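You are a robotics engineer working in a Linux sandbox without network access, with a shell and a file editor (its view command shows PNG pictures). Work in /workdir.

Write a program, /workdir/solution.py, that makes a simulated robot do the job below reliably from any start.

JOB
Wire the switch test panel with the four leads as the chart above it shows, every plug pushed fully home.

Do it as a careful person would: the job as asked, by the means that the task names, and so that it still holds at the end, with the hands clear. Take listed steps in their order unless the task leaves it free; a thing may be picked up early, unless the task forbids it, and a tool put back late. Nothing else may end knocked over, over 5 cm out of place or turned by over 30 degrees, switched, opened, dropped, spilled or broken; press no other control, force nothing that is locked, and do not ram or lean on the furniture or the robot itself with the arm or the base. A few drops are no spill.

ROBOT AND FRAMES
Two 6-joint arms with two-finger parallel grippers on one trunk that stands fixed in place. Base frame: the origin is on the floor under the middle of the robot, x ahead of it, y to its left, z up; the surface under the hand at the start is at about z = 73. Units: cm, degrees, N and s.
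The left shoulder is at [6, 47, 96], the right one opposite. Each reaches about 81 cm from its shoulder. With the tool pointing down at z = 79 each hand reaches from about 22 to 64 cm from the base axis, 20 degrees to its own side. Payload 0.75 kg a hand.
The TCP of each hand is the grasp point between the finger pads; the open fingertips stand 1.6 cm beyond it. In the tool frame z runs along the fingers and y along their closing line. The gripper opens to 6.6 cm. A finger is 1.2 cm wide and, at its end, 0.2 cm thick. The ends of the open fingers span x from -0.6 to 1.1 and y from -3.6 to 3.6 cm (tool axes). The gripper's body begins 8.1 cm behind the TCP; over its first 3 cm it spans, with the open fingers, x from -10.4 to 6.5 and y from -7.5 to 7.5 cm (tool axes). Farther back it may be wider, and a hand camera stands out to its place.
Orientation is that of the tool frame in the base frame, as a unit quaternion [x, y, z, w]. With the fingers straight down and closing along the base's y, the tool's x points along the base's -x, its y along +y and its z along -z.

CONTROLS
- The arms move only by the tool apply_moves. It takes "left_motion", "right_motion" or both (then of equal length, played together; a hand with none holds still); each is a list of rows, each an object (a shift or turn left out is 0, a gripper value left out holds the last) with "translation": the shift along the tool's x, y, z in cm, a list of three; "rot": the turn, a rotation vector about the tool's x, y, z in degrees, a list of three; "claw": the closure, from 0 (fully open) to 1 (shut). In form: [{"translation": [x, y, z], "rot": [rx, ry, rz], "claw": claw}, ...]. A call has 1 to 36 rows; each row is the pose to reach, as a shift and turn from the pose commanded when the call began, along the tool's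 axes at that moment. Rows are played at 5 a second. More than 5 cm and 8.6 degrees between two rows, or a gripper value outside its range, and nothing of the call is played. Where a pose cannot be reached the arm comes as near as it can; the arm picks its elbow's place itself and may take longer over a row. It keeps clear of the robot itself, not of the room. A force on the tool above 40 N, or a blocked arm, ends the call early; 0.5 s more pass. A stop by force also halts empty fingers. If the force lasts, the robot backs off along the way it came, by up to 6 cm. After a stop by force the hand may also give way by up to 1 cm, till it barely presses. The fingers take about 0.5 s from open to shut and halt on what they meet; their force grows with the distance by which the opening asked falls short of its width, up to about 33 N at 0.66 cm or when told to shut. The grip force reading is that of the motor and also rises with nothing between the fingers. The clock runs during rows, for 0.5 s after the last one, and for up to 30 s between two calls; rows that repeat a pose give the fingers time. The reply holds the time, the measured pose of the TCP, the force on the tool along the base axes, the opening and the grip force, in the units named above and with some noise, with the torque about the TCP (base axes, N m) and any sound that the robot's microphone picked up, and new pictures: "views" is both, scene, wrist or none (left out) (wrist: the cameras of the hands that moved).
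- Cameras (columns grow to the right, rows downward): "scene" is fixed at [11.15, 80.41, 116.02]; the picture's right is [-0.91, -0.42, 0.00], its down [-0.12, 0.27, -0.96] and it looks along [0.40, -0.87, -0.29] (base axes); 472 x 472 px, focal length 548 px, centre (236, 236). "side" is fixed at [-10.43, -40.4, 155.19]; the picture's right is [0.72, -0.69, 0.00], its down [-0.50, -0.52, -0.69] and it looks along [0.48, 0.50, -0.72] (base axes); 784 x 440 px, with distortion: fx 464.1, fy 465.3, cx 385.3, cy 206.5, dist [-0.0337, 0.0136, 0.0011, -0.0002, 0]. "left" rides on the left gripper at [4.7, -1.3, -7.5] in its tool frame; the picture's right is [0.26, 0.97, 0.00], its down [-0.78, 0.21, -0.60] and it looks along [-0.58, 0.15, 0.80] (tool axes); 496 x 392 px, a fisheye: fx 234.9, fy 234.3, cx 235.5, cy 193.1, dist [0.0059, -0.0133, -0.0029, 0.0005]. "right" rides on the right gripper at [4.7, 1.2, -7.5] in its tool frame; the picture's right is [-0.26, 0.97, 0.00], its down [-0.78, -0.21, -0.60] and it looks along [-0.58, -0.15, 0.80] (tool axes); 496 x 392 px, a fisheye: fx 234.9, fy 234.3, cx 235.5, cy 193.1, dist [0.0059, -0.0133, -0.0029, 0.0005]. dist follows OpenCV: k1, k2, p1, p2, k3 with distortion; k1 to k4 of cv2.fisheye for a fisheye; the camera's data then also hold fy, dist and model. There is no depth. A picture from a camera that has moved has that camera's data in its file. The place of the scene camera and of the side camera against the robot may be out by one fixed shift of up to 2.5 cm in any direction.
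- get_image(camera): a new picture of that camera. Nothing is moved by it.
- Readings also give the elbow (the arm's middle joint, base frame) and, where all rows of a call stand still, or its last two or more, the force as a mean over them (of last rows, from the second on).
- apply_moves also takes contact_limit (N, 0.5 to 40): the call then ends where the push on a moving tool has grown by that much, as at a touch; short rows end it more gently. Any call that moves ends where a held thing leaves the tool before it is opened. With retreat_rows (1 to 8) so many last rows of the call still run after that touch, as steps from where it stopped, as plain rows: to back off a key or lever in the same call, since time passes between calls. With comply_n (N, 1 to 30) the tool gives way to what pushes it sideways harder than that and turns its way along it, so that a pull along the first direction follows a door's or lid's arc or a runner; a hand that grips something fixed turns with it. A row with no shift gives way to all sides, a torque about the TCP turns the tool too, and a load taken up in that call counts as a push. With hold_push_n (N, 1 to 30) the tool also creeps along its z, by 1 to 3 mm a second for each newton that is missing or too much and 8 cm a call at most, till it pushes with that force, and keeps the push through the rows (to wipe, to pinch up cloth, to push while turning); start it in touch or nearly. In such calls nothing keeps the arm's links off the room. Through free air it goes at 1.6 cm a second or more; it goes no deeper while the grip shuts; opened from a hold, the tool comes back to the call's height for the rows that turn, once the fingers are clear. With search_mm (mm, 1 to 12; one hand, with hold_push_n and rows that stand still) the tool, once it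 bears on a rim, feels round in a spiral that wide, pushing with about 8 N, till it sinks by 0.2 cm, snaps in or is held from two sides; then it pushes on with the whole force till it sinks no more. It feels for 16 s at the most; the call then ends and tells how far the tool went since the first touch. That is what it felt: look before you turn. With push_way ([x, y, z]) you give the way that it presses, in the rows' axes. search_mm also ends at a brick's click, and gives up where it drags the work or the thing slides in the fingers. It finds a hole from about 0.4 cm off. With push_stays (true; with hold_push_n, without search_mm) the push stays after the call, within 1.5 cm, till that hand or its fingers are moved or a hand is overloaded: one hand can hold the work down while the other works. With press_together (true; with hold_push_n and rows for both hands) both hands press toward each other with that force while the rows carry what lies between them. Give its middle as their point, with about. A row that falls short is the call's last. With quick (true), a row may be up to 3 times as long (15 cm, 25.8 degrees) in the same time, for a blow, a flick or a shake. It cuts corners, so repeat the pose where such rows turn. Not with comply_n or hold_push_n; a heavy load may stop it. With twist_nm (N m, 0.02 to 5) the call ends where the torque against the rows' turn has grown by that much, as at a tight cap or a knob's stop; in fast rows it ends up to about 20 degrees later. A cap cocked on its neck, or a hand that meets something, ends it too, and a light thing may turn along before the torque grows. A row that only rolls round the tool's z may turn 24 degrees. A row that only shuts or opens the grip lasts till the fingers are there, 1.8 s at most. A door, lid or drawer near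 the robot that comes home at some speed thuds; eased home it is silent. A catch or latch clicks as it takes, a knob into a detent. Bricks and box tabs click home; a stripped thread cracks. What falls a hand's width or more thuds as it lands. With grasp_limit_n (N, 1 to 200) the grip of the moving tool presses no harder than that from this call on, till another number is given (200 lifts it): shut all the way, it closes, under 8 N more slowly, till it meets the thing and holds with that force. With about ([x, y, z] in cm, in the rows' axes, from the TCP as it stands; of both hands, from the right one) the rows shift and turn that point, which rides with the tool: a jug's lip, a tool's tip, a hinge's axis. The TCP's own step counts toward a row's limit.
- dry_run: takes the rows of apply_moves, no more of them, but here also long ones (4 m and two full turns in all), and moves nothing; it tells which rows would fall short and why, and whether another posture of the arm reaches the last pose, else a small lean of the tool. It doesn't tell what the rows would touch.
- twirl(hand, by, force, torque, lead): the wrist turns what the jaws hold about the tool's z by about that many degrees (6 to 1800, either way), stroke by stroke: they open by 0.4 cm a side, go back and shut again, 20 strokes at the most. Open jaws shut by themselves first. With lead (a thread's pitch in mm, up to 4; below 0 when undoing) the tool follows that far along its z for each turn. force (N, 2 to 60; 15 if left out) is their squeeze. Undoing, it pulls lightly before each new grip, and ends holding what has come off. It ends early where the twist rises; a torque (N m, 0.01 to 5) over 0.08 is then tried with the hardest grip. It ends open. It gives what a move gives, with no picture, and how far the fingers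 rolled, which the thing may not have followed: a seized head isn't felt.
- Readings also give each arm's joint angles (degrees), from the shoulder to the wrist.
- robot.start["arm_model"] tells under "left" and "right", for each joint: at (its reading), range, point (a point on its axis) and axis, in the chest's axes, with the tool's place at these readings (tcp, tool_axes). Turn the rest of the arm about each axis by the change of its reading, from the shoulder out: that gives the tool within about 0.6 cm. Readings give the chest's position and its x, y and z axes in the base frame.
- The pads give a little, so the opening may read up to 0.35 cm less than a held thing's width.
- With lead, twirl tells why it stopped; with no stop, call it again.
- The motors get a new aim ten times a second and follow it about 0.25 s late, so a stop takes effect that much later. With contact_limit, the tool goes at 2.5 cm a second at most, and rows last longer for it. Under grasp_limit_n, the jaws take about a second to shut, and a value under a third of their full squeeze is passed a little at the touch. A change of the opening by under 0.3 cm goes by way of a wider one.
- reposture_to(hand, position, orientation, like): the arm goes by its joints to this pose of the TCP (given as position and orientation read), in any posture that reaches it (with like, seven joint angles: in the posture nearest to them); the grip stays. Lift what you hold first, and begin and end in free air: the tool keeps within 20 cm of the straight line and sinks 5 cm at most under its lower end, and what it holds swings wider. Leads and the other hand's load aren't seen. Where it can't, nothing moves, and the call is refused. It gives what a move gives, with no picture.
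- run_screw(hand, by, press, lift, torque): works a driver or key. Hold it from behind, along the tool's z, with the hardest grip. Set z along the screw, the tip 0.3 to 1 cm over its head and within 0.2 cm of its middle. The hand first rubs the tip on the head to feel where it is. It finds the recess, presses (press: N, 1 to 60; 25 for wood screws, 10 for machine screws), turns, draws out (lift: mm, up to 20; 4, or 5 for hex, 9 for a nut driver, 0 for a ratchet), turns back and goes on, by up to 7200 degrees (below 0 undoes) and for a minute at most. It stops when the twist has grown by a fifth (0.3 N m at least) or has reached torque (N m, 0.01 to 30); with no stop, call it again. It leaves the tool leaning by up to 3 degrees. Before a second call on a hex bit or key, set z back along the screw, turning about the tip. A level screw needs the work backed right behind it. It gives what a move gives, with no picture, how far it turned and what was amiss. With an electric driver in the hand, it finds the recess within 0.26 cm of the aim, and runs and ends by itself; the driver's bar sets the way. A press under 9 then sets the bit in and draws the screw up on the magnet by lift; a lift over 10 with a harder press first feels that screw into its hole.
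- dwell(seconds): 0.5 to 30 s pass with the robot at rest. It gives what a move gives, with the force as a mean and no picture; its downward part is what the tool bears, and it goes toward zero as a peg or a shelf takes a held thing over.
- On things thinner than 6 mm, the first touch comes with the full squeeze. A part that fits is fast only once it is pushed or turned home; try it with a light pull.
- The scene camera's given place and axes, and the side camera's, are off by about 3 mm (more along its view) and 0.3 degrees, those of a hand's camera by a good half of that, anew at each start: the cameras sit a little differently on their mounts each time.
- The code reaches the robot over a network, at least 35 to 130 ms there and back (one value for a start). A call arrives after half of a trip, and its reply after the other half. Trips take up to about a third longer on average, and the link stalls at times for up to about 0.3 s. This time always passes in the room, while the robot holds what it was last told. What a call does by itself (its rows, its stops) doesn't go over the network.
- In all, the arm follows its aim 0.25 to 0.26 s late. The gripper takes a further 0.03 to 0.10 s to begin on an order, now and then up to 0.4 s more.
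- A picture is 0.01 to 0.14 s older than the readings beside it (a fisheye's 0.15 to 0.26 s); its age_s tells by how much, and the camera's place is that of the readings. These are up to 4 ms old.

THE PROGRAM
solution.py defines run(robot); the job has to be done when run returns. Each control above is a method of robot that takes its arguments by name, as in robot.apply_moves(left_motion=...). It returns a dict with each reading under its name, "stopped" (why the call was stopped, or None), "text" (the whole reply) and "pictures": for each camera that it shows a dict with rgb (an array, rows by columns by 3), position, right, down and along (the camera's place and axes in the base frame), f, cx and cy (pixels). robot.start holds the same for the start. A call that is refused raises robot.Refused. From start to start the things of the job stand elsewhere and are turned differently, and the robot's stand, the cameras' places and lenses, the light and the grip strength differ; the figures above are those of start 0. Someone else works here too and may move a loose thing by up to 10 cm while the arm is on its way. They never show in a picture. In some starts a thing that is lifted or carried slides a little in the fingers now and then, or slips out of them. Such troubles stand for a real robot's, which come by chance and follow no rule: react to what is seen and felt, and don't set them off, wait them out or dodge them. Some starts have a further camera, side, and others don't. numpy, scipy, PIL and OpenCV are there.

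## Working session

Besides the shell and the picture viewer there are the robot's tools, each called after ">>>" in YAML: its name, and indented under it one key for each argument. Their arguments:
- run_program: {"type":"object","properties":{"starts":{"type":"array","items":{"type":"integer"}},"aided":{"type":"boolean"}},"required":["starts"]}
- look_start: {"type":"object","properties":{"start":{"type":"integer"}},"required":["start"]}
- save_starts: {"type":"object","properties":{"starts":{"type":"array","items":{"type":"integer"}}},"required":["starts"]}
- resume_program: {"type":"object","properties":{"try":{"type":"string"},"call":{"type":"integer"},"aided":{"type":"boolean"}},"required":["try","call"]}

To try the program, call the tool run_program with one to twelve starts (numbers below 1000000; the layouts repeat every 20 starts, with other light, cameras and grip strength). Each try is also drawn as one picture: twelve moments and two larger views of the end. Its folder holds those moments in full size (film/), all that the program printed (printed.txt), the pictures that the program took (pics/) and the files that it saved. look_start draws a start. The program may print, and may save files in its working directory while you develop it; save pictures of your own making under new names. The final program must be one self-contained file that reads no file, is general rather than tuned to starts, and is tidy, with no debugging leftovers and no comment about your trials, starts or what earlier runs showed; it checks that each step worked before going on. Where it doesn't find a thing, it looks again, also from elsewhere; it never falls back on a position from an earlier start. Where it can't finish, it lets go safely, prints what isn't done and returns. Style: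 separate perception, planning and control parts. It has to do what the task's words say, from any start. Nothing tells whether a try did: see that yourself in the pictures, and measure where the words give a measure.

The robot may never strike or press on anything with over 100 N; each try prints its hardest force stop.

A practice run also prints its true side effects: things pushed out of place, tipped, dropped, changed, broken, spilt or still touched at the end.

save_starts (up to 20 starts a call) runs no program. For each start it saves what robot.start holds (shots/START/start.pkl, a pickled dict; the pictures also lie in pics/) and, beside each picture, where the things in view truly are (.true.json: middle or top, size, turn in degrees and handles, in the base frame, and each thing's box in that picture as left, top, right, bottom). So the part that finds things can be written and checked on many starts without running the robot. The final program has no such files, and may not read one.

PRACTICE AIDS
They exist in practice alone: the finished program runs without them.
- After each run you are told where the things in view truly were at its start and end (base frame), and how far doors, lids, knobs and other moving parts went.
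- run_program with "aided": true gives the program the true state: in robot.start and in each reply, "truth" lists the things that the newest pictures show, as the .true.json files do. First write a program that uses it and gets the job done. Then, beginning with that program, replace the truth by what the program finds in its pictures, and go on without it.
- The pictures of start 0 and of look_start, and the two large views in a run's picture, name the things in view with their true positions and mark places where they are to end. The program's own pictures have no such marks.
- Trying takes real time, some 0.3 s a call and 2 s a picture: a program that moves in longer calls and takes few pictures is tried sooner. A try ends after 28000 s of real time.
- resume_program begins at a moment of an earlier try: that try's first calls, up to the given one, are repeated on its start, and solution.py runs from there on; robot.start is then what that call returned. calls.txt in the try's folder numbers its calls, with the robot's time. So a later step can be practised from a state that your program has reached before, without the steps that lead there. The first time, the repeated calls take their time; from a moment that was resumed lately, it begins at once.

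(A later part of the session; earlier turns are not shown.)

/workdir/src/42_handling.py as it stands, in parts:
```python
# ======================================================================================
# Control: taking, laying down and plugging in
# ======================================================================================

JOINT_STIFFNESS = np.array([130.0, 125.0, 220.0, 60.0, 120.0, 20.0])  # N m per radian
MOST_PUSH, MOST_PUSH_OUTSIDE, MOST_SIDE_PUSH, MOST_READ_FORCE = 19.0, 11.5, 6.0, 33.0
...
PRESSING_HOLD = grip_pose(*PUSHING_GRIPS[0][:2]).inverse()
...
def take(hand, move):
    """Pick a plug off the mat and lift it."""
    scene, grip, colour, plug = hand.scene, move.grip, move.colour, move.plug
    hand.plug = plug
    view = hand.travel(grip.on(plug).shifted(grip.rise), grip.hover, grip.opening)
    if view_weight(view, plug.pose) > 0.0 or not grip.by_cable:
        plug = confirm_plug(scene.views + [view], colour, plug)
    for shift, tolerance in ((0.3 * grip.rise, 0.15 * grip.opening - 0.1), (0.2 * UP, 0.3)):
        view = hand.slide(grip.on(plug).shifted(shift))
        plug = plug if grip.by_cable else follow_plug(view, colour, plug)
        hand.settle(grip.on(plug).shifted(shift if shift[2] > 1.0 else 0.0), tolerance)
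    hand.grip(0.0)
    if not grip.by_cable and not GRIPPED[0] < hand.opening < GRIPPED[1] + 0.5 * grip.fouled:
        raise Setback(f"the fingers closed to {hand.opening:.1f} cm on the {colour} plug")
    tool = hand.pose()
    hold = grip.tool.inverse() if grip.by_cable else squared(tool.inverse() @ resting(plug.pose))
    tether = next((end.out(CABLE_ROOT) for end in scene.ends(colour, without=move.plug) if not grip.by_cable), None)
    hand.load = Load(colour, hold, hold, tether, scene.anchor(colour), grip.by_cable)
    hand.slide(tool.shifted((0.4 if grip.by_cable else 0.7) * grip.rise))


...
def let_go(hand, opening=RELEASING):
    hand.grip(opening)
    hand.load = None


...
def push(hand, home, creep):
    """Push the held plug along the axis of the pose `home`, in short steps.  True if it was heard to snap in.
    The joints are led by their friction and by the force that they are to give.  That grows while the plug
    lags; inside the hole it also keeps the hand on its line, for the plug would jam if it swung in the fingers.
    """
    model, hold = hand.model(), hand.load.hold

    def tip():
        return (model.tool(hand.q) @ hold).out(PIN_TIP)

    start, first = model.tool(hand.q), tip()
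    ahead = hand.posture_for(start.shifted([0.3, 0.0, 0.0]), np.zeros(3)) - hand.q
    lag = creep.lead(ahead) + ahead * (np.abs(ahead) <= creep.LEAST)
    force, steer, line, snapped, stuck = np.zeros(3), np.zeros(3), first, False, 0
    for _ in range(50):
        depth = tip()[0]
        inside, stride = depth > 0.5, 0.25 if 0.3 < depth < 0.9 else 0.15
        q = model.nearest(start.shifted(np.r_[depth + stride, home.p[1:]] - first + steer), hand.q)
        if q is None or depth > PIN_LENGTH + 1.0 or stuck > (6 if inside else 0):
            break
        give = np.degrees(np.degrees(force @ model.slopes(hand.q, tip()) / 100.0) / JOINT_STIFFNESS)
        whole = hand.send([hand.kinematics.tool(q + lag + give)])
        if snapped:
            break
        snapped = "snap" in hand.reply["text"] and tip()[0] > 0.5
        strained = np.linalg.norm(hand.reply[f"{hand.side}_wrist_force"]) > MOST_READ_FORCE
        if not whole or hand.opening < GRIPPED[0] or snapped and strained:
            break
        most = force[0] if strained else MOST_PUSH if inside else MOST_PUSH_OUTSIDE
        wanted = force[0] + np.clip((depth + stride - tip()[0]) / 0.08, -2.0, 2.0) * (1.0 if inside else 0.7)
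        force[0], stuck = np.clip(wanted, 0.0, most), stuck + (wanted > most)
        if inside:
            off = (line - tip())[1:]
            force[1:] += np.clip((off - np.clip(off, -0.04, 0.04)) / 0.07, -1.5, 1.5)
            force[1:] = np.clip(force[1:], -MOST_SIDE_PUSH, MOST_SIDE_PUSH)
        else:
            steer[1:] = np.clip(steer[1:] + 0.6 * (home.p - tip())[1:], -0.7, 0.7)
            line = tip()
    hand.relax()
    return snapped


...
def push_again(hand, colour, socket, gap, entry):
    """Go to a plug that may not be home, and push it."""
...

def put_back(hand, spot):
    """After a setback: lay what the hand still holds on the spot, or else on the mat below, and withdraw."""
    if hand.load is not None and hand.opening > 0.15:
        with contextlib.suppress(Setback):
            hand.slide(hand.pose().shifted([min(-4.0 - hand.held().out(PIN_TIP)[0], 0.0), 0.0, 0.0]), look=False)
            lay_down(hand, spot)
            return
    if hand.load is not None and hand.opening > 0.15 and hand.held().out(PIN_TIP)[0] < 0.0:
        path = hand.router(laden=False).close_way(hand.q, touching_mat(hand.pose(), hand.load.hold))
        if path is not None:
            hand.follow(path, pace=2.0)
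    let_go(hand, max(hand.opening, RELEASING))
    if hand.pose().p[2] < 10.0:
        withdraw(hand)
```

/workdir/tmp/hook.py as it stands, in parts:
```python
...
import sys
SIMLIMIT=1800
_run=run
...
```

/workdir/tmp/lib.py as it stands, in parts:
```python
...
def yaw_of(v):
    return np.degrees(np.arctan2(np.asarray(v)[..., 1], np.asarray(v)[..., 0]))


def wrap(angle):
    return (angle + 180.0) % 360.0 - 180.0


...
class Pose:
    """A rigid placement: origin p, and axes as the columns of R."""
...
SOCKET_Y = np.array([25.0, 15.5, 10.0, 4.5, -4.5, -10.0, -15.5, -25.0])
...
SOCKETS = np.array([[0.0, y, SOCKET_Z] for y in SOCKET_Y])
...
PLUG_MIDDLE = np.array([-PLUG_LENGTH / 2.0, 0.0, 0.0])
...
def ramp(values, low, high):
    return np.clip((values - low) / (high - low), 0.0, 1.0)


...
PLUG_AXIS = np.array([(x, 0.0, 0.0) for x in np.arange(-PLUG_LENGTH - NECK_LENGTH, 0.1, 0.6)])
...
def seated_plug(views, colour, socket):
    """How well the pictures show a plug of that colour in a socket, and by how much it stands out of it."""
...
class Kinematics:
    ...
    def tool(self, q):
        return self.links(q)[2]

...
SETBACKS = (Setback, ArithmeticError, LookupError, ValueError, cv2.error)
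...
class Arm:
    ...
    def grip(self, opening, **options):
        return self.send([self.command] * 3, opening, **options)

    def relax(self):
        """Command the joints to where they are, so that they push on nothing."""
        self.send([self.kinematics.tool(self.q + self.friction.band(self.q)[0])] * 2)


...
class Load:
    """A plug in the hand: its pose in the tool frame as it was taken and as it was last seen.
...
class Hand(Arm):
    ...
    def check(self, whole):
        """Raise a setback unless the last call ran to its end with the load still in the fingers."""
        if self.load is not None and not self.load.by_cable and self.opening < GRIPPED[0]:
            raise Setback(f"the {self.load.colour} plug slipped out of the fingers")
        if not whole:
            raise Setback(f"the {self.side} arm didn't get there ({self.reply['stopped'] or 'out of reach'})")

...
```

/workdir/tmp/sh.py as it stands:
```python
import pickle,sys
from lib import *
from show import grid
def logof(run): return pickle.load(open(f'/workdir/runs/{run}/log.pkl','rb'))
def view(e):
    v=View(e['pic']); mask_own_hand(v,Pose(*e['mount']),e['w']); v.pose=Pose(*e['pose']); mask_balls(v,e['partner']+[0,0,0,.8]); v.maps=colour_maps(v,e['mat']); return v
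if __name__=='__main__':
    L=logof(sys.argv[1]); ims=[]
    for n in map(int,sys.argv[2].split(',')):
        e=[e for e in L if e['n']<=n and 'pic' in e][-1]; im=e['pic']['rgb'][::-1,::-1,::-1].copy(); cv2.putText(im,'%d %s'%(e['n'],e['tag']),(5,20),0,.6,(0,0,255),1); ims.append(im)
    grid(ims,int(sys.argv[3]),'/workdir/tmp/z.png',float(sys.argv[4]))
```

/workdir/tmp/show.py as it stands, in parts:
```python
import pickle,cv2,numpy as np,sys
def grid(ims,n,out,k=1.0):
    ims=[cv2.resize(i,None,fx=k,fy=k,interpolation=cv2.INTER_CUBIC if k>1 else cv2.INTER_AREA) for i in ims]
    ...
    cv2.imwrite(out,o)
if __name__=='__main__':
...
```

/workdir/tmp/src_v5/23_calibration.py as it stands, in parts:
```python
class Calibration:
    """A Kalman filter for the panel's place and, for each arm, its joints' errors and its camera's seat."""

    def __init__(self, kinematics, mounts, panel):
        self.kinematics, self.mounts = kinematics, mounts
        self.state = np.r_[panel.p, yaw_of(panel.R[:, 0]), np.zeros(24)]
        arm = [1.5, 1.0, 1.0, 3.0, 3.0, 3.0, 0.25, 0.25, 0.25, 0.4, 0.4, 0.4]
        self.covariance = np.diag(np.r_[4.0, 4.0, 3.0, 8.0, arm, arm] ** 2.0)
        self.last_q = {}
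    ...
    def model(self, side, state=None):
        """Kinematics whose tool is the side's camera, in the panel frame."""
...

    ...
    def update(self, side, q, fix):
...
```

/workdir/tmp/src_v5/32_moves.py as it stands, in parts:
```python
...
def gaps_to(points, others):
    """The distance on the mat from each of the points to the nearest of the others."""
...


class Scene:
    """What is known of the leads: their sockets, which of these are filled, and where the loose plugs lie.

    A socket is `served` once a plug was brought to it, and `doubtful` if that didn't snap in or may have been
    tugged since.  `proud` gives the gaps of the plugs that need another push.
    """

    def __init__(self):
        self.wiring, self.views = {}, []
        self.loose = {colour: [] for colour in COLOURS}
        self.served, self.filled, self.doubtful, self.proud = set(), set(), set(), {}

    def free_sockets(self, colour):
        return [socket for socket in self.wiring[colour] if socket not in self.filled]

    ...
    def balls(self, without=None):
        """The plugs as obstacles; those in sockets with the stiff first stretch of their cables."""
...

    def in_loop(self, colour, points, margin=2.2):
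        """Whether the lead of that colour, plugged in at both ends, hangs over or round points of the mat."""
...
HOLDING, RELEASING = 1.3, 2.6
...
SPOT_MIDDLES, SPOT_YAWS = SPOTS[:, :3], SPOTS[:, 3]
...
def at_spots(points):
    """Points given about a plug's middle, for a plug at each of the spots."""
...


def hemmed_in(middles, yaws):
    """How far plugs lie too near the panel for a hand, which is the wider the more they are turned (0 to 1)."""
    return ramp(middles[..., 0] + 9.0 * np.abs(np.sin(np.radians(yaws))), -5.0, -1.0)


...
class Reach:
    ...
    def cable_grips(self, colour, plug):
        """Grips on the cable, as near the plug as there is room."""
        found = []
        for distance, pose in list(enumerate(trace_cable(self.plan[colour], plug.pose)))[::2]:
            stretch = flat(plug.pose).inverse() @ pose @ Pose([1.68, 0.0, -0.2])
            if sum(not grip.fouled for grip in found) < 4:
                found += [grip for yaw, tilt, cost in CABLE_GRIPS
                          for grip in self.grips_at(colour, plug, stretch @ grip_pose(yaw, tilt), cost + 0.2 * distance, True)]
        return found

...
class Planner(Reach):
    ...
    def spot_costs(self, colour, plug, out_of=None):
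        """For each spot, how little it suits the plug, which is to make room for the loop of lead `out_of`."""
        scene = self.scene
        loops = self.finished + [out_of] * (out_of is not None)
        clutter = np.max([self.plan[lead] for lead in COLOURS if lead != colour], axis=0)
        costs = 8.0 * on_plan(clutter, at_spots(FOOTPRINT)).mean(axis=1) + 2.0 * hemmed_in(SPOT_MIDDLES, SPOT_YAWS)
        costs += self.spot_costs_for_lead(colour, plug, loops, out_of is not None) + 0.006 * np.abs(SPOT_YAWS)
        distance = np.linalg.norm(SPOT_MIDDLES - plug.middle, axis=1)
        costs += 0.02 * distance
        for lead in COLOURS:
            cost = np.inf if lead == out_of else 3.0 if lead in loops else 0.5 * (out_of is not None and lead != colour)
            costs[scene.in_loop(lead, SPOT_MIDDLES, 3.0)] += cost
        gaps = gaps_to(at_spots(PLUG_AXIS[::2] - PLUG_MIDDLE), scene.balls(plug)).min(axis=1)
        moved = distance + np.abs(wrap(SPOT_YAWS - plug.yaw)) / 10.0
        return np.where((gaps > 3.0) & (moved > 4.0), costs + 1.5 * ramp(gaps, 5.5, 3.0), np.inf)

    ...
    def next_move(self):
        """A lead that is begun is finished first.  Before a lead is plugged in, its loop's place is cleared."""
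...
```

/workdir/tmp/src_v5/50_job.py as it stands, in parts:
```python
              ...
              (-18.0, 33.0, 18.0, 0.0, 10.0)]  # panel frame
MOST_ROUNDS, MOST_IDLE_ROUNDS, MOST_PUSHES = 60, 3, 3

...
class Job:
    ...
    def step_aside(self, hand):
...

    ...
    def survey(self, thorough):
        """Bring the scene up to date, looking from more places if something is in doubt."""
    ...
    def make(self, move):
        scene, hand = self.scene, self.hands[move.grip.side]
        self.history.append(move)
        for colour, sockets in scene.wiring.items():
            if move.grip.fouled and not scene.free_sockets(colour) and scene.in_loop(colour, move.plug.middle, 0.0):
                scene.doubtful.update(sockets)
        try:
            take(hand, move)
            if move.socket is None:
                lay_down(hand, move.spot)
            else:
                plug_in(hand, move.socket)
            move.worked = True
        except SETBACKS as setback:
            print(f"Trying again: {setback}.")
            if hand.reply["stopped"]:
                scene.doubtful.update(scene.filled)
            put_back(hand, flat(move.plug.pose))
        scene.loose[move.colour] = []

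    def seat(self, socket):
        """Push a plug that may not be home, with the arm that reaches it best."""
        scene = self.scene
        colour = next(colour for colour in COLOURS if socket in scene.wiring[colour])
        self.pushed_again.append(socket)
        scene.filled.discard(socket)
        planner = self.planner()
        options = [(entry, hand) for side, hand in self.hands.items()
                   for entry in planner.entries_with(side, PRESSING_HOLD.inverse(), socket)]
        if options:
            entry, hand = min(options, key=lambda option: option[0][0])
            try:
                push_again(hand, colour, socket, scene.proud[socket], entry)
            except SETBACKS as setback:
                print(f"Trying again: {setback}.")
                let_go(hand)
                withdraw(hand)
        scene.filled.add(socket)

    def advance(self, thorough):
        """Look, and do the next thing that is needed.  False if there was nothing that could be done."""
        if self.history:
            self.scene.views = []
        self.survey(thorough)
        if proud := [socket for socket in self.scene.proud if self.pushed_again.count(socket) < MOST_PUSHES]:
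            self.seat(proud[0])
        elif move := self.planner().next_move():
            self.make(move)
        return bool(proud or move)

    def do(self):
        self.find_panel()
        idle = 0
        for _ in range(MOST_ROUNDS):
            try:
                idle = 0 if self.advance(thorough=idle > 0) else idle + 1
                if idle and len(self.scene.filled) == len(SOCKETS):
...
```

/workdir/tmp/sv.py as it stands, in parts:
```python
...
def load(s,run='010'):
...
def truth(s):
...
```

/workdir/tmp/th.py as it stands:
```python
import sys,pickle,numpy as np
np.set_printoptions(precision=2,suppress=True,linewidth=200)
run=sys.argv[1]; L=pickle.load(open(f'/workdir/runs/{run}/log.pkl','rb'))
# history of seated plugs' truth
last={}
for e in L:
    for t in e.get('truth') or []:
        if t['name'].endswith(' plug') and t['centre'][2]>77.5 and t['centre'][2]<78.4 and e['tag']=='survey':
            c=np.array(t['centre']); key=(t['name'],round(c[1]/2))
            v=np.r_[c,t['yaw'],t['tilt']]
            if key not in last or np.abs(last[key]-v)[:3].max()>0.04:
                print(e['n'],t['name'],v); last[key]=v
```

```bash
cd /workdir/tmp && python th.py 017_start47 | head -40; grep -E "SCENE" ../runs/017_start47/notes.txt | cut -c1-250 | sed -n 9,24p; python sh.py 017_start40 260,262,265 3 1.2; cp z.png z1.png; python sh.py 017_start53 298,300,303 3 1.2; python - <<'EOF'
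import cv2,numpy as np
cv2.imwrite('/workdir/tmp/z.png',np.vstack([cv2.imread('/workdir/tmp/z1.png'),cv2.imread('/workdir/tmp/z.png')]))
EOF
```

```text
57 yellow plug [ 53.6  12.   78.  -90.   90. ]
116 yellow plug [ 53.6  -2.5  78.  -90.   90. ]
186 blue plug [ 53.6  -8.   78.  -89.   90. ]
255 blue plug [ 53.6   6.5  78.  -90.   89. ]
453 red plug [ 53.6  27.   78.  -89.   91. ]
471 yellow plug [ 53.6  -2.4  78.  -92.   91. ]
524 red plug [ 53.6  17.5  78.  -90.   90. ]
617 yellow plug [ 53.6  -2.5  78.  -91.   91. ]
654 black plug [  53.6  -23.    78.  -103.    90. ]
691 black plug [ 53.6 -13.5  78.  103.   90. ]
[285] SCENE t=899 sim=522 4 views [2, 3, 4, 5]  red:(-20.4,3.9,0.6,30|0.96) (-15.1,-12.2,0.7,-14|0.95) black:(-6.7,22.0,0.5,39|0.89) (-2.5,16.8,0.7,36|0.65)
[301] SCENE t=1000 sim=580 4 views [2, 3, 4, 5]  red:(-20.4,3.9,0.6,30|0.96) (-15.1,-12.2,0.7,-14|0.95) black:(-25.0,-6.5,0.6,162|0.78) (-2.2,14.1,0.5,32|0.71)
[316] SCENE t=1090 sim=635 4 views [2, 3, 4, 5]  red:(-20.4,3.9,0.6,30|0.96) (-15.1,-12.2,0.7,-14|0.93) black:(-22.7,-7.6,0.6,166|0.92) (-2.3,13.9,0.6,39|0.70)
[331] SCENE t=1184 sim=690 4 views [2, 3, 4, 5]  red:(-20.4,3.9,0.6,30|0.96) (-15.1,-12.2,0.7,-14|0.94) black:(-22.1,-7.4,0.6,165|0.86) (-2.3,13.9,0.5,37|0.71)
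[347] SCENE t=1265 sim=744 4 views [2, 3, 4, 5]  red:(-20.4,3.9,0.6,30|0.96) (-15.1,-12.2,0.7,-14|0.95) black:(-21.4,-8.5,0.7,164|0.93) (-2.5,13.8,0.6,40|0.71)
[362] SCENE t=1343 sim=801 4 views [2, 3, 4, 5]  red:(-20.4,3.9,0.6,30|0.96) (-15.1,-12.2,0.7,-14|0.94) black:(-21.4,-8.6,0.7,163|0.88) (-2.7,13.3,0.6,40|0.76)
[384] SCENE t=1425 sim=848 4 views [2, 3, 4, 5]  red:(-20.4,3.8,0.6,30|0.97) (-15.1,-12.2,0.7,-13|0.96) black:(-21.4,-8.7,0.8,165|0.88) (-2.4,13.0,0.6,39|0.70)
[400] SCENE t=1503 sim=894 4 views [2, 3, 4, 5]  red:(-16.3,14.4,0.6,55|0.93) (-18.3,-13.6,0.7,-41|0.92) black:(-21.4,-8.7,0.7,165|0.81) (-2.4,13.0,0.6,40|0.72)
[415] SCENE t=1574 sim=942 4 views [2, 3, 4, 5]  red:(-17.9,15.3,0.7,-39|0.93) (-23.3,11.8,0.5,-39|0.92) black:(-21.3,-8.7,0.7,165|0.86) (-2.3,13.0,0.6,38|0.72)
[423] SCENE t=1611 sim=975 4 views [2, 3, 4, 5]  red:(-17.9,15.3,0.7,-39|0.92) (-23.3,11.7,0.5,-39|0.92) black:(-21.3,-8.7,0.7,165|0.86) (-2.2,13.0,0.5,37|0.71)
[458] SCENE t=1719 sim=1041 4 views [0, 2, 3, 4, 5]  red:(-22.0,11.4,0.5,-94|0.91) black:(-21.3,-8.7,0.7,165|0.84) (-2.2,12.9,0.5,36|0.73)
[476] SCENE t=1813 sim=1086 4 views [0, 3, 4, 5]  red:(-22.0,11.5,0.6,-94|0.91) yellow:(-11.5,11.7,0.7,57|0.95) black:(-19.3,-9.9,0.6,-155|0.91) (-17.8,10.2,0.8,78|0.91)
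[493] SCENE t=1880 sim=1137 4 views [0, 3, 4, 5]  red:(-24.8,14.3,0.5,-107|0.83) yellow:(-11.5,11.6,0.7,56|0.95) black:(-19.3,-10.0,0.5,-154|0.89) (-17.8,10.2,0.8,78|0.93)
[529] SCENE t=1978 sim=1198 4 views [0, 1, 3, 4, 5]  yellow:(-11.5,11.7,0.7,57|0.95) black:(-19.2,-10.0,0.4,-151|0.91) (-17.7,10.2,0.8,79|0.92)
[622] SCENE t=2202 sim=1309 4 views [0, 1, 2, 3, 4, 5]  black:(-19.2,-10.0,0.5,-146|0.92) (-17.8,10.2,0.8,77|0.93)
[659] SCENE t=2307 sim=1371 4 views [0, 1, 2, 3, 4, 5, 7]  black:(-18.1,-13.2,0.5,155|0.91)
```

View /workdir/tmp/z.png

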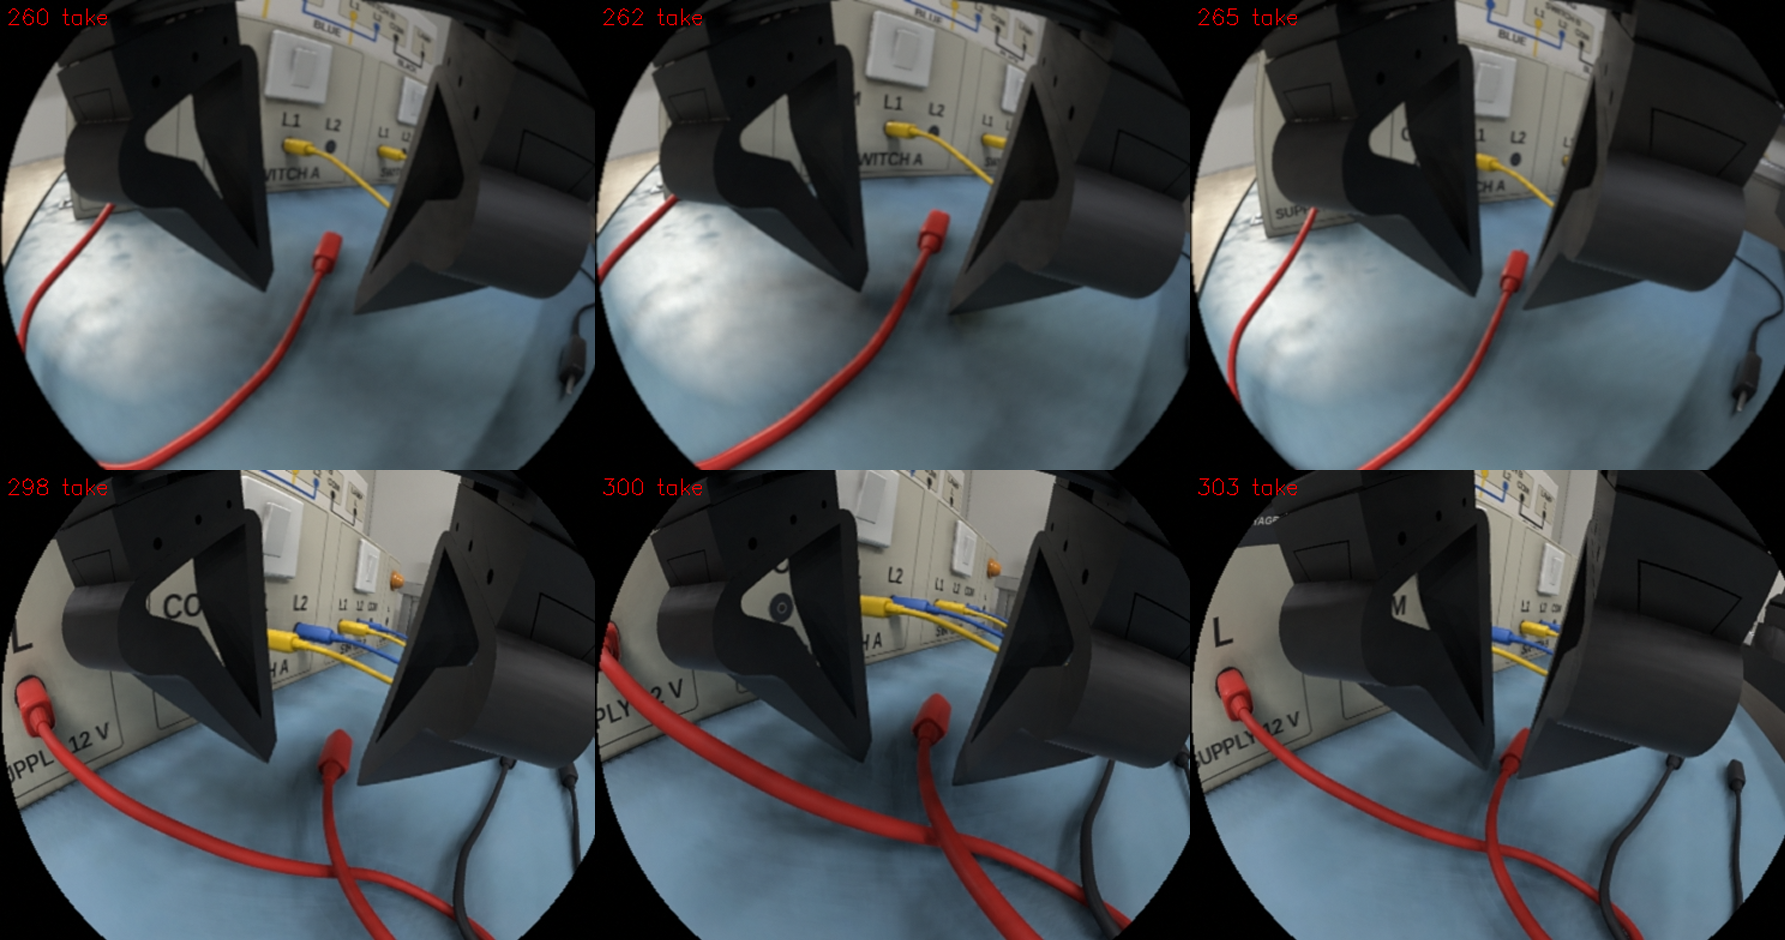

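```bash
cd /workdir/tmp && python th.py 017_start53; python - <<'EOF'
import pickle
L=pickle.load(open('/workdir/runs/017_start53/log.pkl','rb'))
e=[e for e in L if e.get('truth')][-1]
for t in e['truth'][:5]: print(t)
EOF
awk -F'[][]' '$2>=318 && $2<=351' ../runs/017_start53/notes.txt | cut -c1-330; tail -3 ../runs/017_start53/notes.txt; python sh.py 017_start53 494,495,497,498 2 1.5
```

```text
104 blue plug [ 53.6  -8.   78.  -89.   90. ]
143 blue plug [ 53.6   6.4  78.  -89.   90. ]
194 yellow plug [ 53.6  -2.5  78.  -90.   90. ]
194 blue plug [ 53.6   6.5  78.  -89.   90. ]
244 yellow plug [ 53.6  12.   78.  -89.   89. ]
291 red plug [53.6 27.  78.  91.  90. ]
345 red plug [53.6 17.5 78.  90.  90. ]
372 red plug [53.6 26.9 78.  92.  90. ]
420 red plug [53.5 17.5 78.  90.  90. ]
459 black plug [ 53.6 -23.   78.   90.   91. ]
494 black plug [ 53.6 -13.5  78.   90.   89. ]
{'name': 'red test lead', 'centre': [45.0, 19.4, 77.0], 'corners': [[51.0, 26.9, 78.0], [51.0, 26.9, 78.0], [38.8, 16.2, 76.0], [40.0, 15.7, 75.6]], 'top_z': 78.2}
{'name': 'red plug', 'centre': [53.6, 27.0, 78.0], 'size': [1.3, 1.3, 5.6], 'yaw': 91.0, 'tilt': 90, 'foot_top_z': [77.3, 78.7]}
{'name': 'red plug', 'centre': [53.5, 17.5, 78.0], 'size': [1.3, 1.3, 5.6], 'yaw': 90.0, 'tilt': 90, 'foot_top_z': [77.1, 78.9]}
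{'name': 'yellow test lead', 'centre': [44.0, 4.7, 76.3], 'corners': [[51.0, -2.5, 78.0], [51.0, 12.0, 78.0], [40.5, 8.5, 75.0], [40.2, 0.7, 75.4]], 'top_z': 78.0}
{'name': 'yellow plug', 'centre': [53.6, 12.0, 78.0], 'size': [1.3, 1.3, 5.6], 'yaw': -90.0, 'tilt': 90, 'foot_top_z': [77.3, 78.7]}
[319]    inhand [ 0.22 -0.    2.42] tip [-8.3  12.08  5.89] true-mid [-0.02  0.24 -0.03] (113, 89)
[319]   took 1.34 [-0.21 -0.15 -0.19]
[320]    inhand [0.17 0.07 2.14] tip [-2.92 15.44  7.19] true-mid [-0.18  0.02 -0.03] (-179, 93)
[321]    inhand [0.18 0.07 2.04] tip [-1.3  15.58  5.15] true-mid [-0.1  -0.07  0.09] (-178, 93)
[323]    inhand [0.15 0.16 0.9 ] tip [-0.62 15.4   5.11] true-mid [ 0.02  0.   -0.11] (-178, 93)
[324]    inhand [0.16 0.14 1.21] tip [-0.37 15.43  4.91] true-mid [-0.03  0.07 -0.09] (-179, 91)
[325]    inhand [0.18 0.08 1.66] tip [-0.29 15.52  4.73] true-mid [-0.11 -0.02  0.04] (-179, 91)
[326]    inhand [0.17 0.08 1.91] tip [-0.22 15.53  4.88] true-mid [-0.18  0.08 -0.03] (-179, 91)
[326]    lined -1.31/.10/.17 -.91/-.04/.07 -.48/-.07/-.06 -.42/-.02/-.05 -.35/-.04/-.14 -.31/.12/-.16
[340]    ! ['heard: snap']
[342]    pushed -.05/.13/.05 .09/.02/-.02 .20/-.06/.07 .25/-.02/.05 .32/-.02/.00 .41/-.09/-.08 .52/-.06/-.06 .66/-.06/-.03 .89/-.01/.07 1.09/-.03/.03 1.19/-.04/.02 1.21/-.05/.01 1.26/-.08/-.00 1.46/-.06/-.01 1.60/-.04/-.04 1.58/-.06/.01
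[342]   PUSH True roll 0.0 q [ 43.  39.  96. 109. -29. -83.]
[350] SCENE t=1247 sim=723 4 views [0, 1, 2, 3, 4, 5]  black:(-24.6,6.0,0.5,-103|0.95) (-19.0,5.0,0.5,-115|0.95)
[350] MOVE t=1253 black [-24.58   5.98] -103 left tilt 40  open 3.2   cost 4.4 -> (array([-20.5, -16. ]), -40)
[351]    ! ["left hand out of reach, approached as far as the arm can: row 13 (row 13: the arm can't take that pose from this posture; short by 2.6 cm and 7.0 degrees)"]
[351]    short False [-0.02 -0.05  0.01  4.    0.05 -4.  ]
[351] SETBACK the left arm didn't get there (out of reach) 
[499] SCENE t=1832 sim=1086 4 views [0, 1, 2, 3, 4, 5, 6, 7]  
[499] MOVE none
[499] END t=1833
```

View /workdir/tmp/z.png

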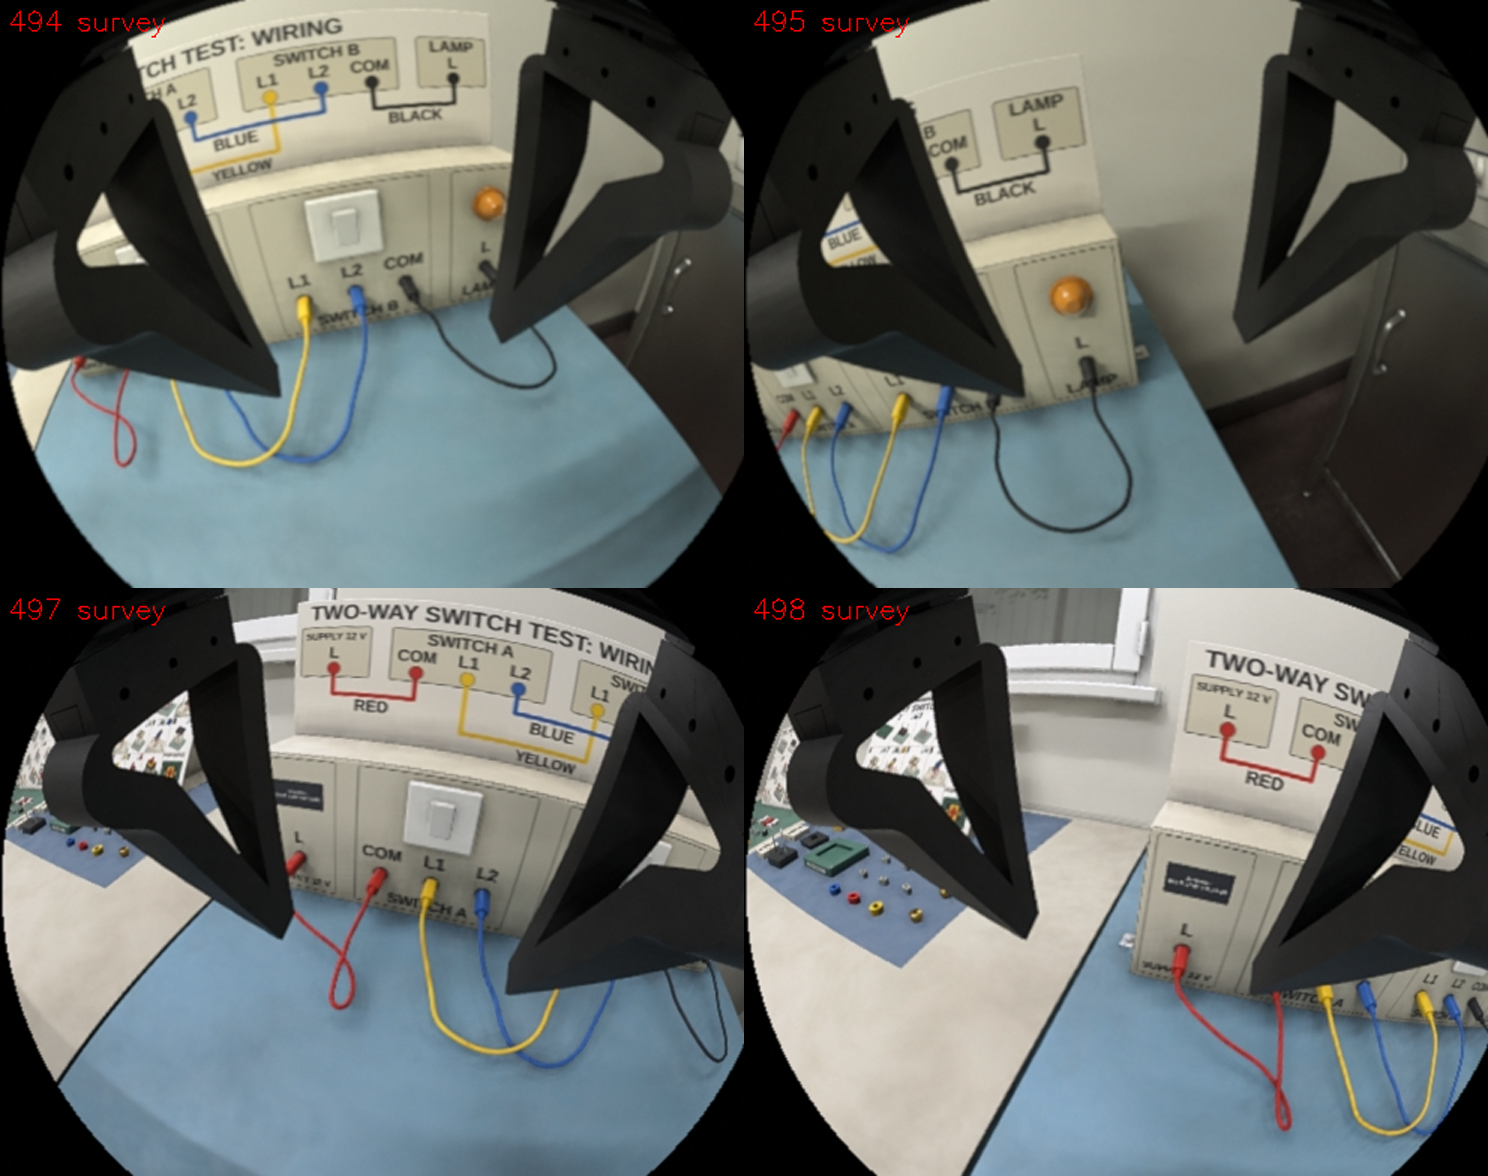

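```bash
cd /workdir/tmp && cat gp.py; cat > gp2.py <<'EOF'
import sys
from sh import *
from multiprocessing import Pool
def work(run):
    L=logof(run); out={}; views=[]; truth={}
    for e in L:
        if e['tag']=='survey' and 'pic' in e: views.append(e)
        for t in e.get('truth') or []:
            if t['name'].endswith(' plug') and 77.6<t['centre'][2]<78.4 and e['tag']=='survey':
                truth[(t['name'],round(t['centre'][1]/2.5))]=t['centre']
        if 'scene' in e:
            s=e['scene']; vs=[view(x) for x in views[-s['nviews']:]]; views=[]
            st=[x for x in L[:e['n']] if 'state' in x][-1]['state']; px,py=round(st[0]/5)*5,round((st[1]-2)/5)*5+2
            for c,ss in s['wiring'].items():
                for k in ss:
                    if k in s['filled']:
                        r=seated_plug(vs,c,k)
                        tr=[v for (n,_),v in truth.items() if n==c+' plug' and abs(v[1]-py-SOCKET_Y[k])<1]
                        out.setdefault((k,c),[]).append((r[1] if r else np.nan,px-1.4-tr[-1][0] if tr else np.nan))
    return run,out
if __name__=='__main__':
    with Pool(2) as p:
        for run,out in p.imap(work,sys.argv[1:]):
            print(run)
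            for (k,c),v in sorted(out.items()):
                print('  ',k,c[:3],' '.join('%.2f%s'%(g,'*'*int(round(t*10)) if t==t else '?') for g,t in v).replace('0.','.'))
EOF
time python gp2.py 017_start53 017_start47 017_start40 017_start49 014_start51 016_start48
```

```text
from rp import *
for run in sys.argv[1:]:
    L=logof(run); print(run)
    for e in L:
        if 'scene' in e and e['scene']['filled']:
            sc,_=restore(run,e['n'],L); row=['     ']*8
            for c,ss in sc.wiring.items():
                for k in ss:
                    if k in sc.filled:
                        r=seated_plug(sc.views,c,k); row[k]='%5.2f'%r[1] if r else ' none'
            print('  %4d %2d'%(e['n'],len(sc.views)),' '.join(row))
017_start53
   0 red -.13 -.14 -.15 -.15 -.07 -.05 -.03 -.15 -.06 -.14
   1 red .02 .02 .02 -.07 .02 .04* .05* .02*
   2 yel .11 .10 .12 .22 .16 .15 .19 .18 .13 .21 .24 .20
   3 blu .00 .11 .12 .09 .15 .08 .13 .08 .14 -.01 -.00 .14 .13 .13 -.02
   4 yel .01 .03 .10 .01 .02 .05 .02 .03 .03 .03 -.03 .05 .04
   5 blu .14 .01 .10 .15 .19 .15 .08 .12 .10 .05 .13 .25 -.06 .14 .17 .11
   6 bla -.27
   7 bla -.22 -.23
017_start47
   0 red -.04 -.03 -.05 -.07 -.09 -.07 -.12
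   1 red .01 .03 .01 -.05
   2 yel .15 .14 .15 .19 .17 .16 .11 .19 .19 .21 .18 .16 .20 .18 .21 .21 .23 .19 .22 .16
   3 blu .17 .12 .11 .13 .13 .18 .13 .09 .13 .13 .09 .10 .14 .10 .13 .13 .09 .13
   4 yel .00 -.01 -.00 -.00 .06 .02 .01 .03 .02 .09 .09 .11 .10 .03 .11 .11 .13 .15 .14 .13 .16 .14
   5 blu .11 .15 .02 .03 .16 .05 .16 .14 .03 .05 .10 .06 .05 .16 .12 .10 .06 .09 .06
   6 bla -.21
   7 bla .07 -.17
017_start40
   0 red -.19 -.07 -.03 -.06 -.04 -.10 -.17 -.09 -.05 -.07 -.16 -.08
   1 red -.13 .01 .01 .03 .00 -.06 -.07 .00 .00
   2 yel .15 .17 .20 .20 .19 .15 .18 .15 .22 .25 .22 .21 .22 .20 .23
   3 blu .18 .20 .06 .22 .08
   4 yel .11 .11 .07 .08 .10 .02 .08 .07 .13 .09 .11 .11 .12 .08 .03 .07 .02
   5 blu .12 .06 .05 .11 .05 .06 .12
   6 bla .06
   7 bla -.32 -.27
017_start49
   0 red -.16 -.05 -.07 -.06 -.05 -.13 -.12 -.07 -.11 -.05 -.04 -.18 -.13 -.06 -.14 -.07 -.12 -.10 -.13 -.16
   1 red -.05 -.04 -.08 -.05 -.11 -.03 -.15 -.09 -.10 -.12 -.15 -.14 -.12 -.04 -.12 -.16
   2 yel .22 .36 .31 .24 .22 .28 .27 .28 .22 .21 .26 .38 .39 .39 .29
   3 blu .09
   4 yel .02 .07 .11 .08 .08 .08 .10 .11 .13 .13 .15 .13
   5 blu .12 .30 .17 .21 .18 .29 .10 .14 .12 .25
   6 bla -.23 -.13 .09 -.30 -.22 -.33 .14 .18 .12 -.18 -.21 -.20 -.34 -.27 -.30 .18 -.36 .19 -.18 -.18 -.29 .08 -.30 .18
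   7 bla -.25 -.20 -.18 -.22 -.18 -.22 -.03 -.25 -.22 -.17 -.26 -.21 -.22 -.19 -.23 -.23 -.25 -.22 -.24 -.24 -.25 .04
014_start51
   0 red -.10* -.17* -.17* -.09* -.16* -.10* -.17*
   1 red -.06 -.07 -.06 -.08 -.07 -.08 -.04 -.10 -.10 -.14 -.09
   2 yel .17 .20 .15 .21 .22 .20 .25 .20 .23 .23 .23 .23 .24 .23 .22
   3 blu .01 .05 .05 .09
   4 yel -.01 -.01 -.01 -.03 .14** .16** .09** .04** .05** .10** -.02** -.01** .03** .10**
   5 blu .13 .01 .01 .07 .14
   6 bla -.27 .17 .07
   7 bla -.15
016_start48
   0 red -.00* .00* -.04* -.00*
   1 red .02 -.09 .05
   2 yel .27 .22 .24 .24 .25 .22 .22 .28 .33 .28
   3 blu .12 .23 .08 .14 .07 .10 .07 .04 .16 .10 .14 .17 .24 .04 .07 .13
   4 yel .01 .13 .08 .06 .06 .10 .06 .08
   5 blu .10 .00 .15 .07 .13 .14 .19 .16 .11 .06 .06 .09 .08 .15 .08
   6 bla .14
   7 bla -.38 -.35
real	0m58.076s
user	1m41.694s
sys	0m3.854s
```

```bash
cd /workdir && python - <<'EOF'
import re
def sub(path,a,b,n=1):
    s=open(path).read(); assert s.count(a)==n,(path,a,s.count(a)); open(path,'w').write(s.replace(a,b))
H='src/42_handling.py'; J='src/50_job.py'; M='src/32_moves.py'
sub(H,"""    hand.grip(0.0)
    if not grip.by_cable and not""","""    # A fingertip that drags on the mat stops the fingers, and the stop eases the hand off it.
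    hand.check(hand.grip(0.0) or hand.grip(0.0))
    if not grip.by_cable and not""")
sub(H,"""    hand.relax()
    return snapped
""","""    hand.relax()
    return snapped or heard_snap()
""")
sub(H,"""    start, first = model.tool(hand.q), tip()
""","""    def heard_snap():
        return "snap" in hand.reply["text"] and tip()[0] > 0.5

    start, first = model.tool(hand.q), tip()
""")
sub(H,"""        snapped = "snap" in hand.reply["text"] and tip()[0] > 0.5
""","""        snapped = heard_snap()
""")
sub(H,"""    hand.grip(0.0)
    hand.load = Load(colour, PRESSING_HOLD, PRESSING_HOLD)
    hand.check(True)
""","""    shut = hand.grip(0.0) or hand.grip(0.0)
    hand.load = Load(colour, PRESSING_HOLD, PRESSING_HOLD)
    hand.check(shut)
""")
sub(M,"Pose([1.68, 0.0, -0.2])","Pose([1.68, 0.0, -0.1])")
sub(M,"""    A socket is `served` once a plug was brought to it, and `doubtful` if that didn't snap in or may have been
    tugged since.  `proud` gives the gaps of the plugs that need another push.
""","""    A socket is `served` once a plug was brought to it, `doubtful` if that didn't snap in, and `jostled` if leads
    were moved since it was pushed.  `proud` gives the gaps of the plugs that need another push at once.
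""")
sub(M,"""        self.served, self.filled, self.doubtful, self.proud = set(), set(), set(), {}
""","""        self.served, self.filled, self.doubtful, self.jostled = set(), set(), set(), set()
        self.proud = {}
""")
sub(M,"""        gaps = gaps_to(at_spots(PLUG_AXIS[::2] - PLUG_MIDDLE), scene.balls(plug)).min(axis=1)
""","""        for tried in (move.spot for move in self.lately if move.colour == colour and move.spot is not None):
            costs += 2.0 * ramp(apart(tried), 10.0, 4.0)
        gaps = gaps_to(at_spots(PLUG_AXIS[::2] - PLUG_MIDDLE), scene.balls(plug)).min(axis=1)
""")
sub(M,"""        moved = distance + np.abs(wrap(SPOT_YAWS - plug.yaw)) / 10.0
        return np.where((gaps > 3.0) & (moved > 4.0),""","""        return np.where((gaps > 3.0) & (apart(plug.pose) > 4.0),""")
sub(M,"""        distance = np.linalg.norm(SPOT_MIDDLES - plug.middle, axis=1)
        costs += 0.02 * distance
""","""        costs += 0.02 * np.linalg.norm(SPOT_MIDDLES - plug.middle, axis=1)
""")
sub(M,"""def hemmed_in(""",'''def apart(plug):
    """How far each spot is from a plug's pose, ten degrees counting as a cm."""
    return np.linalg.norm(SPOT_MIDDLES - plug.out(PLUG_MIDDLE), axis=1) + np.abs(wrap(SPOT_YAWS - yaw_of(plug.R[:, 0]))) / 10.0


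def hemmed_in(''')
sub(J,"60, 3, 3","80, 3, 4")
sub(J,"""        for colour, sockets in scene.wiring.items():
            if move.grip.fouled and not scene.free_sockets(colour) and scene.in_loop(colour, move.plug.middle, 0.0):
                scene.doubtful.update(sockets)
""","""        scene.jostled = set(scene.filled)
""")
sub(J,"""            if hand.reply["stopped"]:
                scene.doubtful.update(scene.filled)
            put_back""","""            put_back""")
sub(J,"""        scene.filled.discard(socket)
        planner = self.planner()
""","""        scene.filled.discard(socket)
        scene.jostled.discard(socket)
        planner = self.planner()
""")
sub(J,"""            try:
                push_again(hand, colour, socket, scene.proud[socket], entry)
            except SETBACKS as setback:
                print(f"Trying again: {setback}.")
                let_go(hand)
""","""            try:
                self.step_aside(hand.partner)
                push_again(hand, colour, socket, scene.proud.get(socket, 0.0), entry)
            except SETBACKS as setback:
                print(f"Trying again: {setback}.")
                scene.jostled.add(socket)
                let_go(hand, max(hand.opening, RELEASING))
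""")
sub(J,'''        """Look, and do the next thing that is needed.  False if there was nothing that could be done."""
        if self.history:
            self.scene.views = []
        self.survey(thorough)
        if proud := [socket for socket in self.scene.proud if self.pushed_again.count(socket) < MOST_PUSHES]:
            self.seat(proud[0])
        elif move := self.planner().next_move():
            self.make(move)
        return bool(proud or move)
''','''        """Look, and do the next thing that is needed.  False if there was nothing that could be done.

        A tug can draw a plug out by less than the cameras show, so in the end the jostled ones get another push.
        """
        scene = self.scene
        if self.history:
            scene.views = []
        self.survey(thorough)
        due = scene.jostled.union(scene.proud) if len(scene.filled) == len(SOCKETS) else scene.proud
        if sockets := [socket for socket in sorted(due) if self.pushed_again.count(socket) < MOST_PUSHES]:
            for socket in sockets:
                self.seat(socket)
        elif move := self.planner().next_move():
            self.make(move)
        return bool(sockets or move)
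''')
sub('src/23_calibration.py','class Calibration:','''# ======================================================================================
# Perception: where the arms truly are
# ======================================================================================

class Calibration:''')
EOF
sed -i 's/^SIMLIMIT=1800/SIMLIMIT=2600/' tmp/hook.py; ./build.sh tmp/hook.py && cd tmp && cat rp.py | head -30 && python rp.py 017_start47:316 017_start49:545
```

```text
from sh import *
import time
np.set_printoptions(precision=2,suppress=True,linewidth=200)
def restore(run,n,L=None):
    L=L or logof(run); e=[e for e in L[:n] if 'scene' in e][-1]; s=e['scene']
    sc=Scene(); sc.wiring=s['wiring']; sc.filled=set(s['filled']); sc.served=set(s['filled'])
    sc.loose={c:[Sighting(Pose(p,R),cov,score) for p,R,cov,score in ps] for c,ps in s['loose'].items()}
    sc.views=[view(x) for x in [x for x in L[:e['n']] if 'pic' in x][-s['nviews']:]]
    st=pickle.load(open('/workdir/shots/0/start.pkl','rb'))
    models={side:Kinematics(st['arm_model'][side],np.array(st['chest position'])).placed(Pose(m[0],m[1]),m[2],Pose(m[3],m[4])) for side,m in s['models'].items()}
    return sc,models
def desc(m):
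    if m is None: return 'none'
    z=m.grip.tool.R[:,2]
    return ' '.join(map(str,(m.colour,m.plug.middle[:2],round(m.plug.yaw),m.grip.side,'tilt',round(np.degrees(np.arctan2(z[0],-z[2]))),'rev' if m.grip.tool.R[1,1]<0 else '','open',m.grip.opening,'FOULED'*int(m.grip.fouled),'CABLE'*m.grip.by_cable,'cost %.1f'%m.cost,'->',m.socket if m.spot is None else (m.spot.out(PLUG_MIDDLE)[:2],round(yaw_of(m.spot.R[:,0]))))))
if __name__=='__main__':
    for a in sys.argv[1:]:
        run,n=a.split(':'); sc,models=restore(run,int(n)); P=Planner(models,sc,[])
        print(a,sorted(sc.filled))
        for c,ps in sc.loose.items():
            for p in ps:
                gs=P.grips(c,p,CARRYING_GRIPS)
                print('  ',c,p.middle,round(p.yaw),[(g.side[0],round(np.degrees(np.arctan2(g.tool.R[0,2],-g.tool.R[2,2]))),'rev'*int(g.tool.R[1,1]<0),g.opening,'F'*int(g.fouled)) for g in gs],'spots',np.isfinite(P.spot_costs(c,p)).sum())
        t=time.time(); print('  ',desc(P.next_move()),round(time.time()-t,1))
017_start47:316 [2, 3, 4, 5]
   red [-20.38   3.86   0.57] 30 [('l', 40, '', 3.2, ''), ('l', 40, '', 3.2, ''), ('r', 40, '', 3.2, ''), ('r', 40, '', 3.2, ''), ('l', 33, '', 3.2, ''), ('l', 33, '', 3.2, ''), ('r', 33, '', 3.2, ''), ('r', 33, '', 3.2, ''), ('l', 46, '', 3.2, ''), ('l', 46, '', 3.2, ''), ('r', 46, '', 3.2, ''), ('r', 46, '', 3.2, ''), ('l', 18, '', 3.2, ''), ('l', 18, '', 3.2, ''), ('r', 18, '', 3.2, ''), ('r', 18, '', 3.2, ''), ('l', 0, '', 3.2, 'F'), ('l', 0, 'rev', 3.2, 'F'), ('l', -20, 'rev', 3.2, 'F'), ('l', -20, 'rev', 3.2, 'F'), ('l', -40, 'rev', 3.2, 'F'), ('l', -40, 'rev', 3.2, 'F')] spots 6009
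   red [-15.13 -12.23   0.69] -14 [('r', 40, '', 3.2, ''), ('r', 40, '', 3.2, ''), ('r', 33, '', 3.2, ''), ('r', 33, '', 3.2, ''), ('r', 46, '', 3.2, ''), ('r', 46, '', 3.2, ''), ('r', 18, '', 3.2, ''), ('r', 18, '', 3.2, ''), ('r', 0, '', 3.2, ''), ('r', 0, 'rev', 3.2, ''), ('r', -20, 'rev', 3.2, ''), ('r', -20, 'rev', 3.2, '')] spots 5943
   black [-22.67  -7.58   0.61] 166 [('r', 40, '', 3.2, ''), ('r', 40, '', 3.2, ''), ('r', 33, '', 3.2, ''), ('r', 33, '', 3.2, ''), ('r', 18, '', 3.2, ''), ('r', 18, '', 3.2, ''), ('r', 0, '', 3.2, ''), ('r', 0, 'rev', 3.2, ''), ('l', -20, 'rev', 3.2, ''), ('l', -20, 'rev', 3.2, ''), ('r', -20, 'rev', 3.2, ''), ('r', -20, 'rev', 3.2, ''), ('l', -40, 'rev', 3.2, ''), ('l', -40, 'rev', 3.2, ''), ('r', -40, 'rev', 3.2, ''), ('r', -40, 'rev', 3.2, '')] spots 5931
   black [-2.32 13.93  0.55] 39 [] spots 5580
   black [-22.67  -7.58] 166 right tilt 18  open 3.2   cost 14.3 -> (array([-20.5,  -4. ]), 120) 5.8
017_start49:545 [0, 1, 2, 4, 5, 6, 7]
   blue [-20.54   2.05   0.88] 175 [('l', 18, '', 3.2, 'F'), ('l', 18, '', 3.2, 'F'), ('l', 0, '', 3.2, ''), ('r', 0, '', 3.2, ''), ('l', 0, 'rev', 3.2, ''), ('l', -20, 'rev', 3.2, ''), ('l', -20, 'rev', 3.2, ''), ('r', -20, 'rev', 3.2, ''), ('r', -20, 'rev', 3.2, ''), ('l', -40, 'rev', 3.2, ''), ('l', -40, 'rev', 3.2, ''), ('r', -40, 'rev', 3.2, ''), ('r', -40, 'rev', 3.2, '')] spots 3526
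   blue [-20.54   2.05] 175 left tilt 0  open 3.2   cost 4.2 -> (array([-19.,  -2.]), -120) 4.9
```

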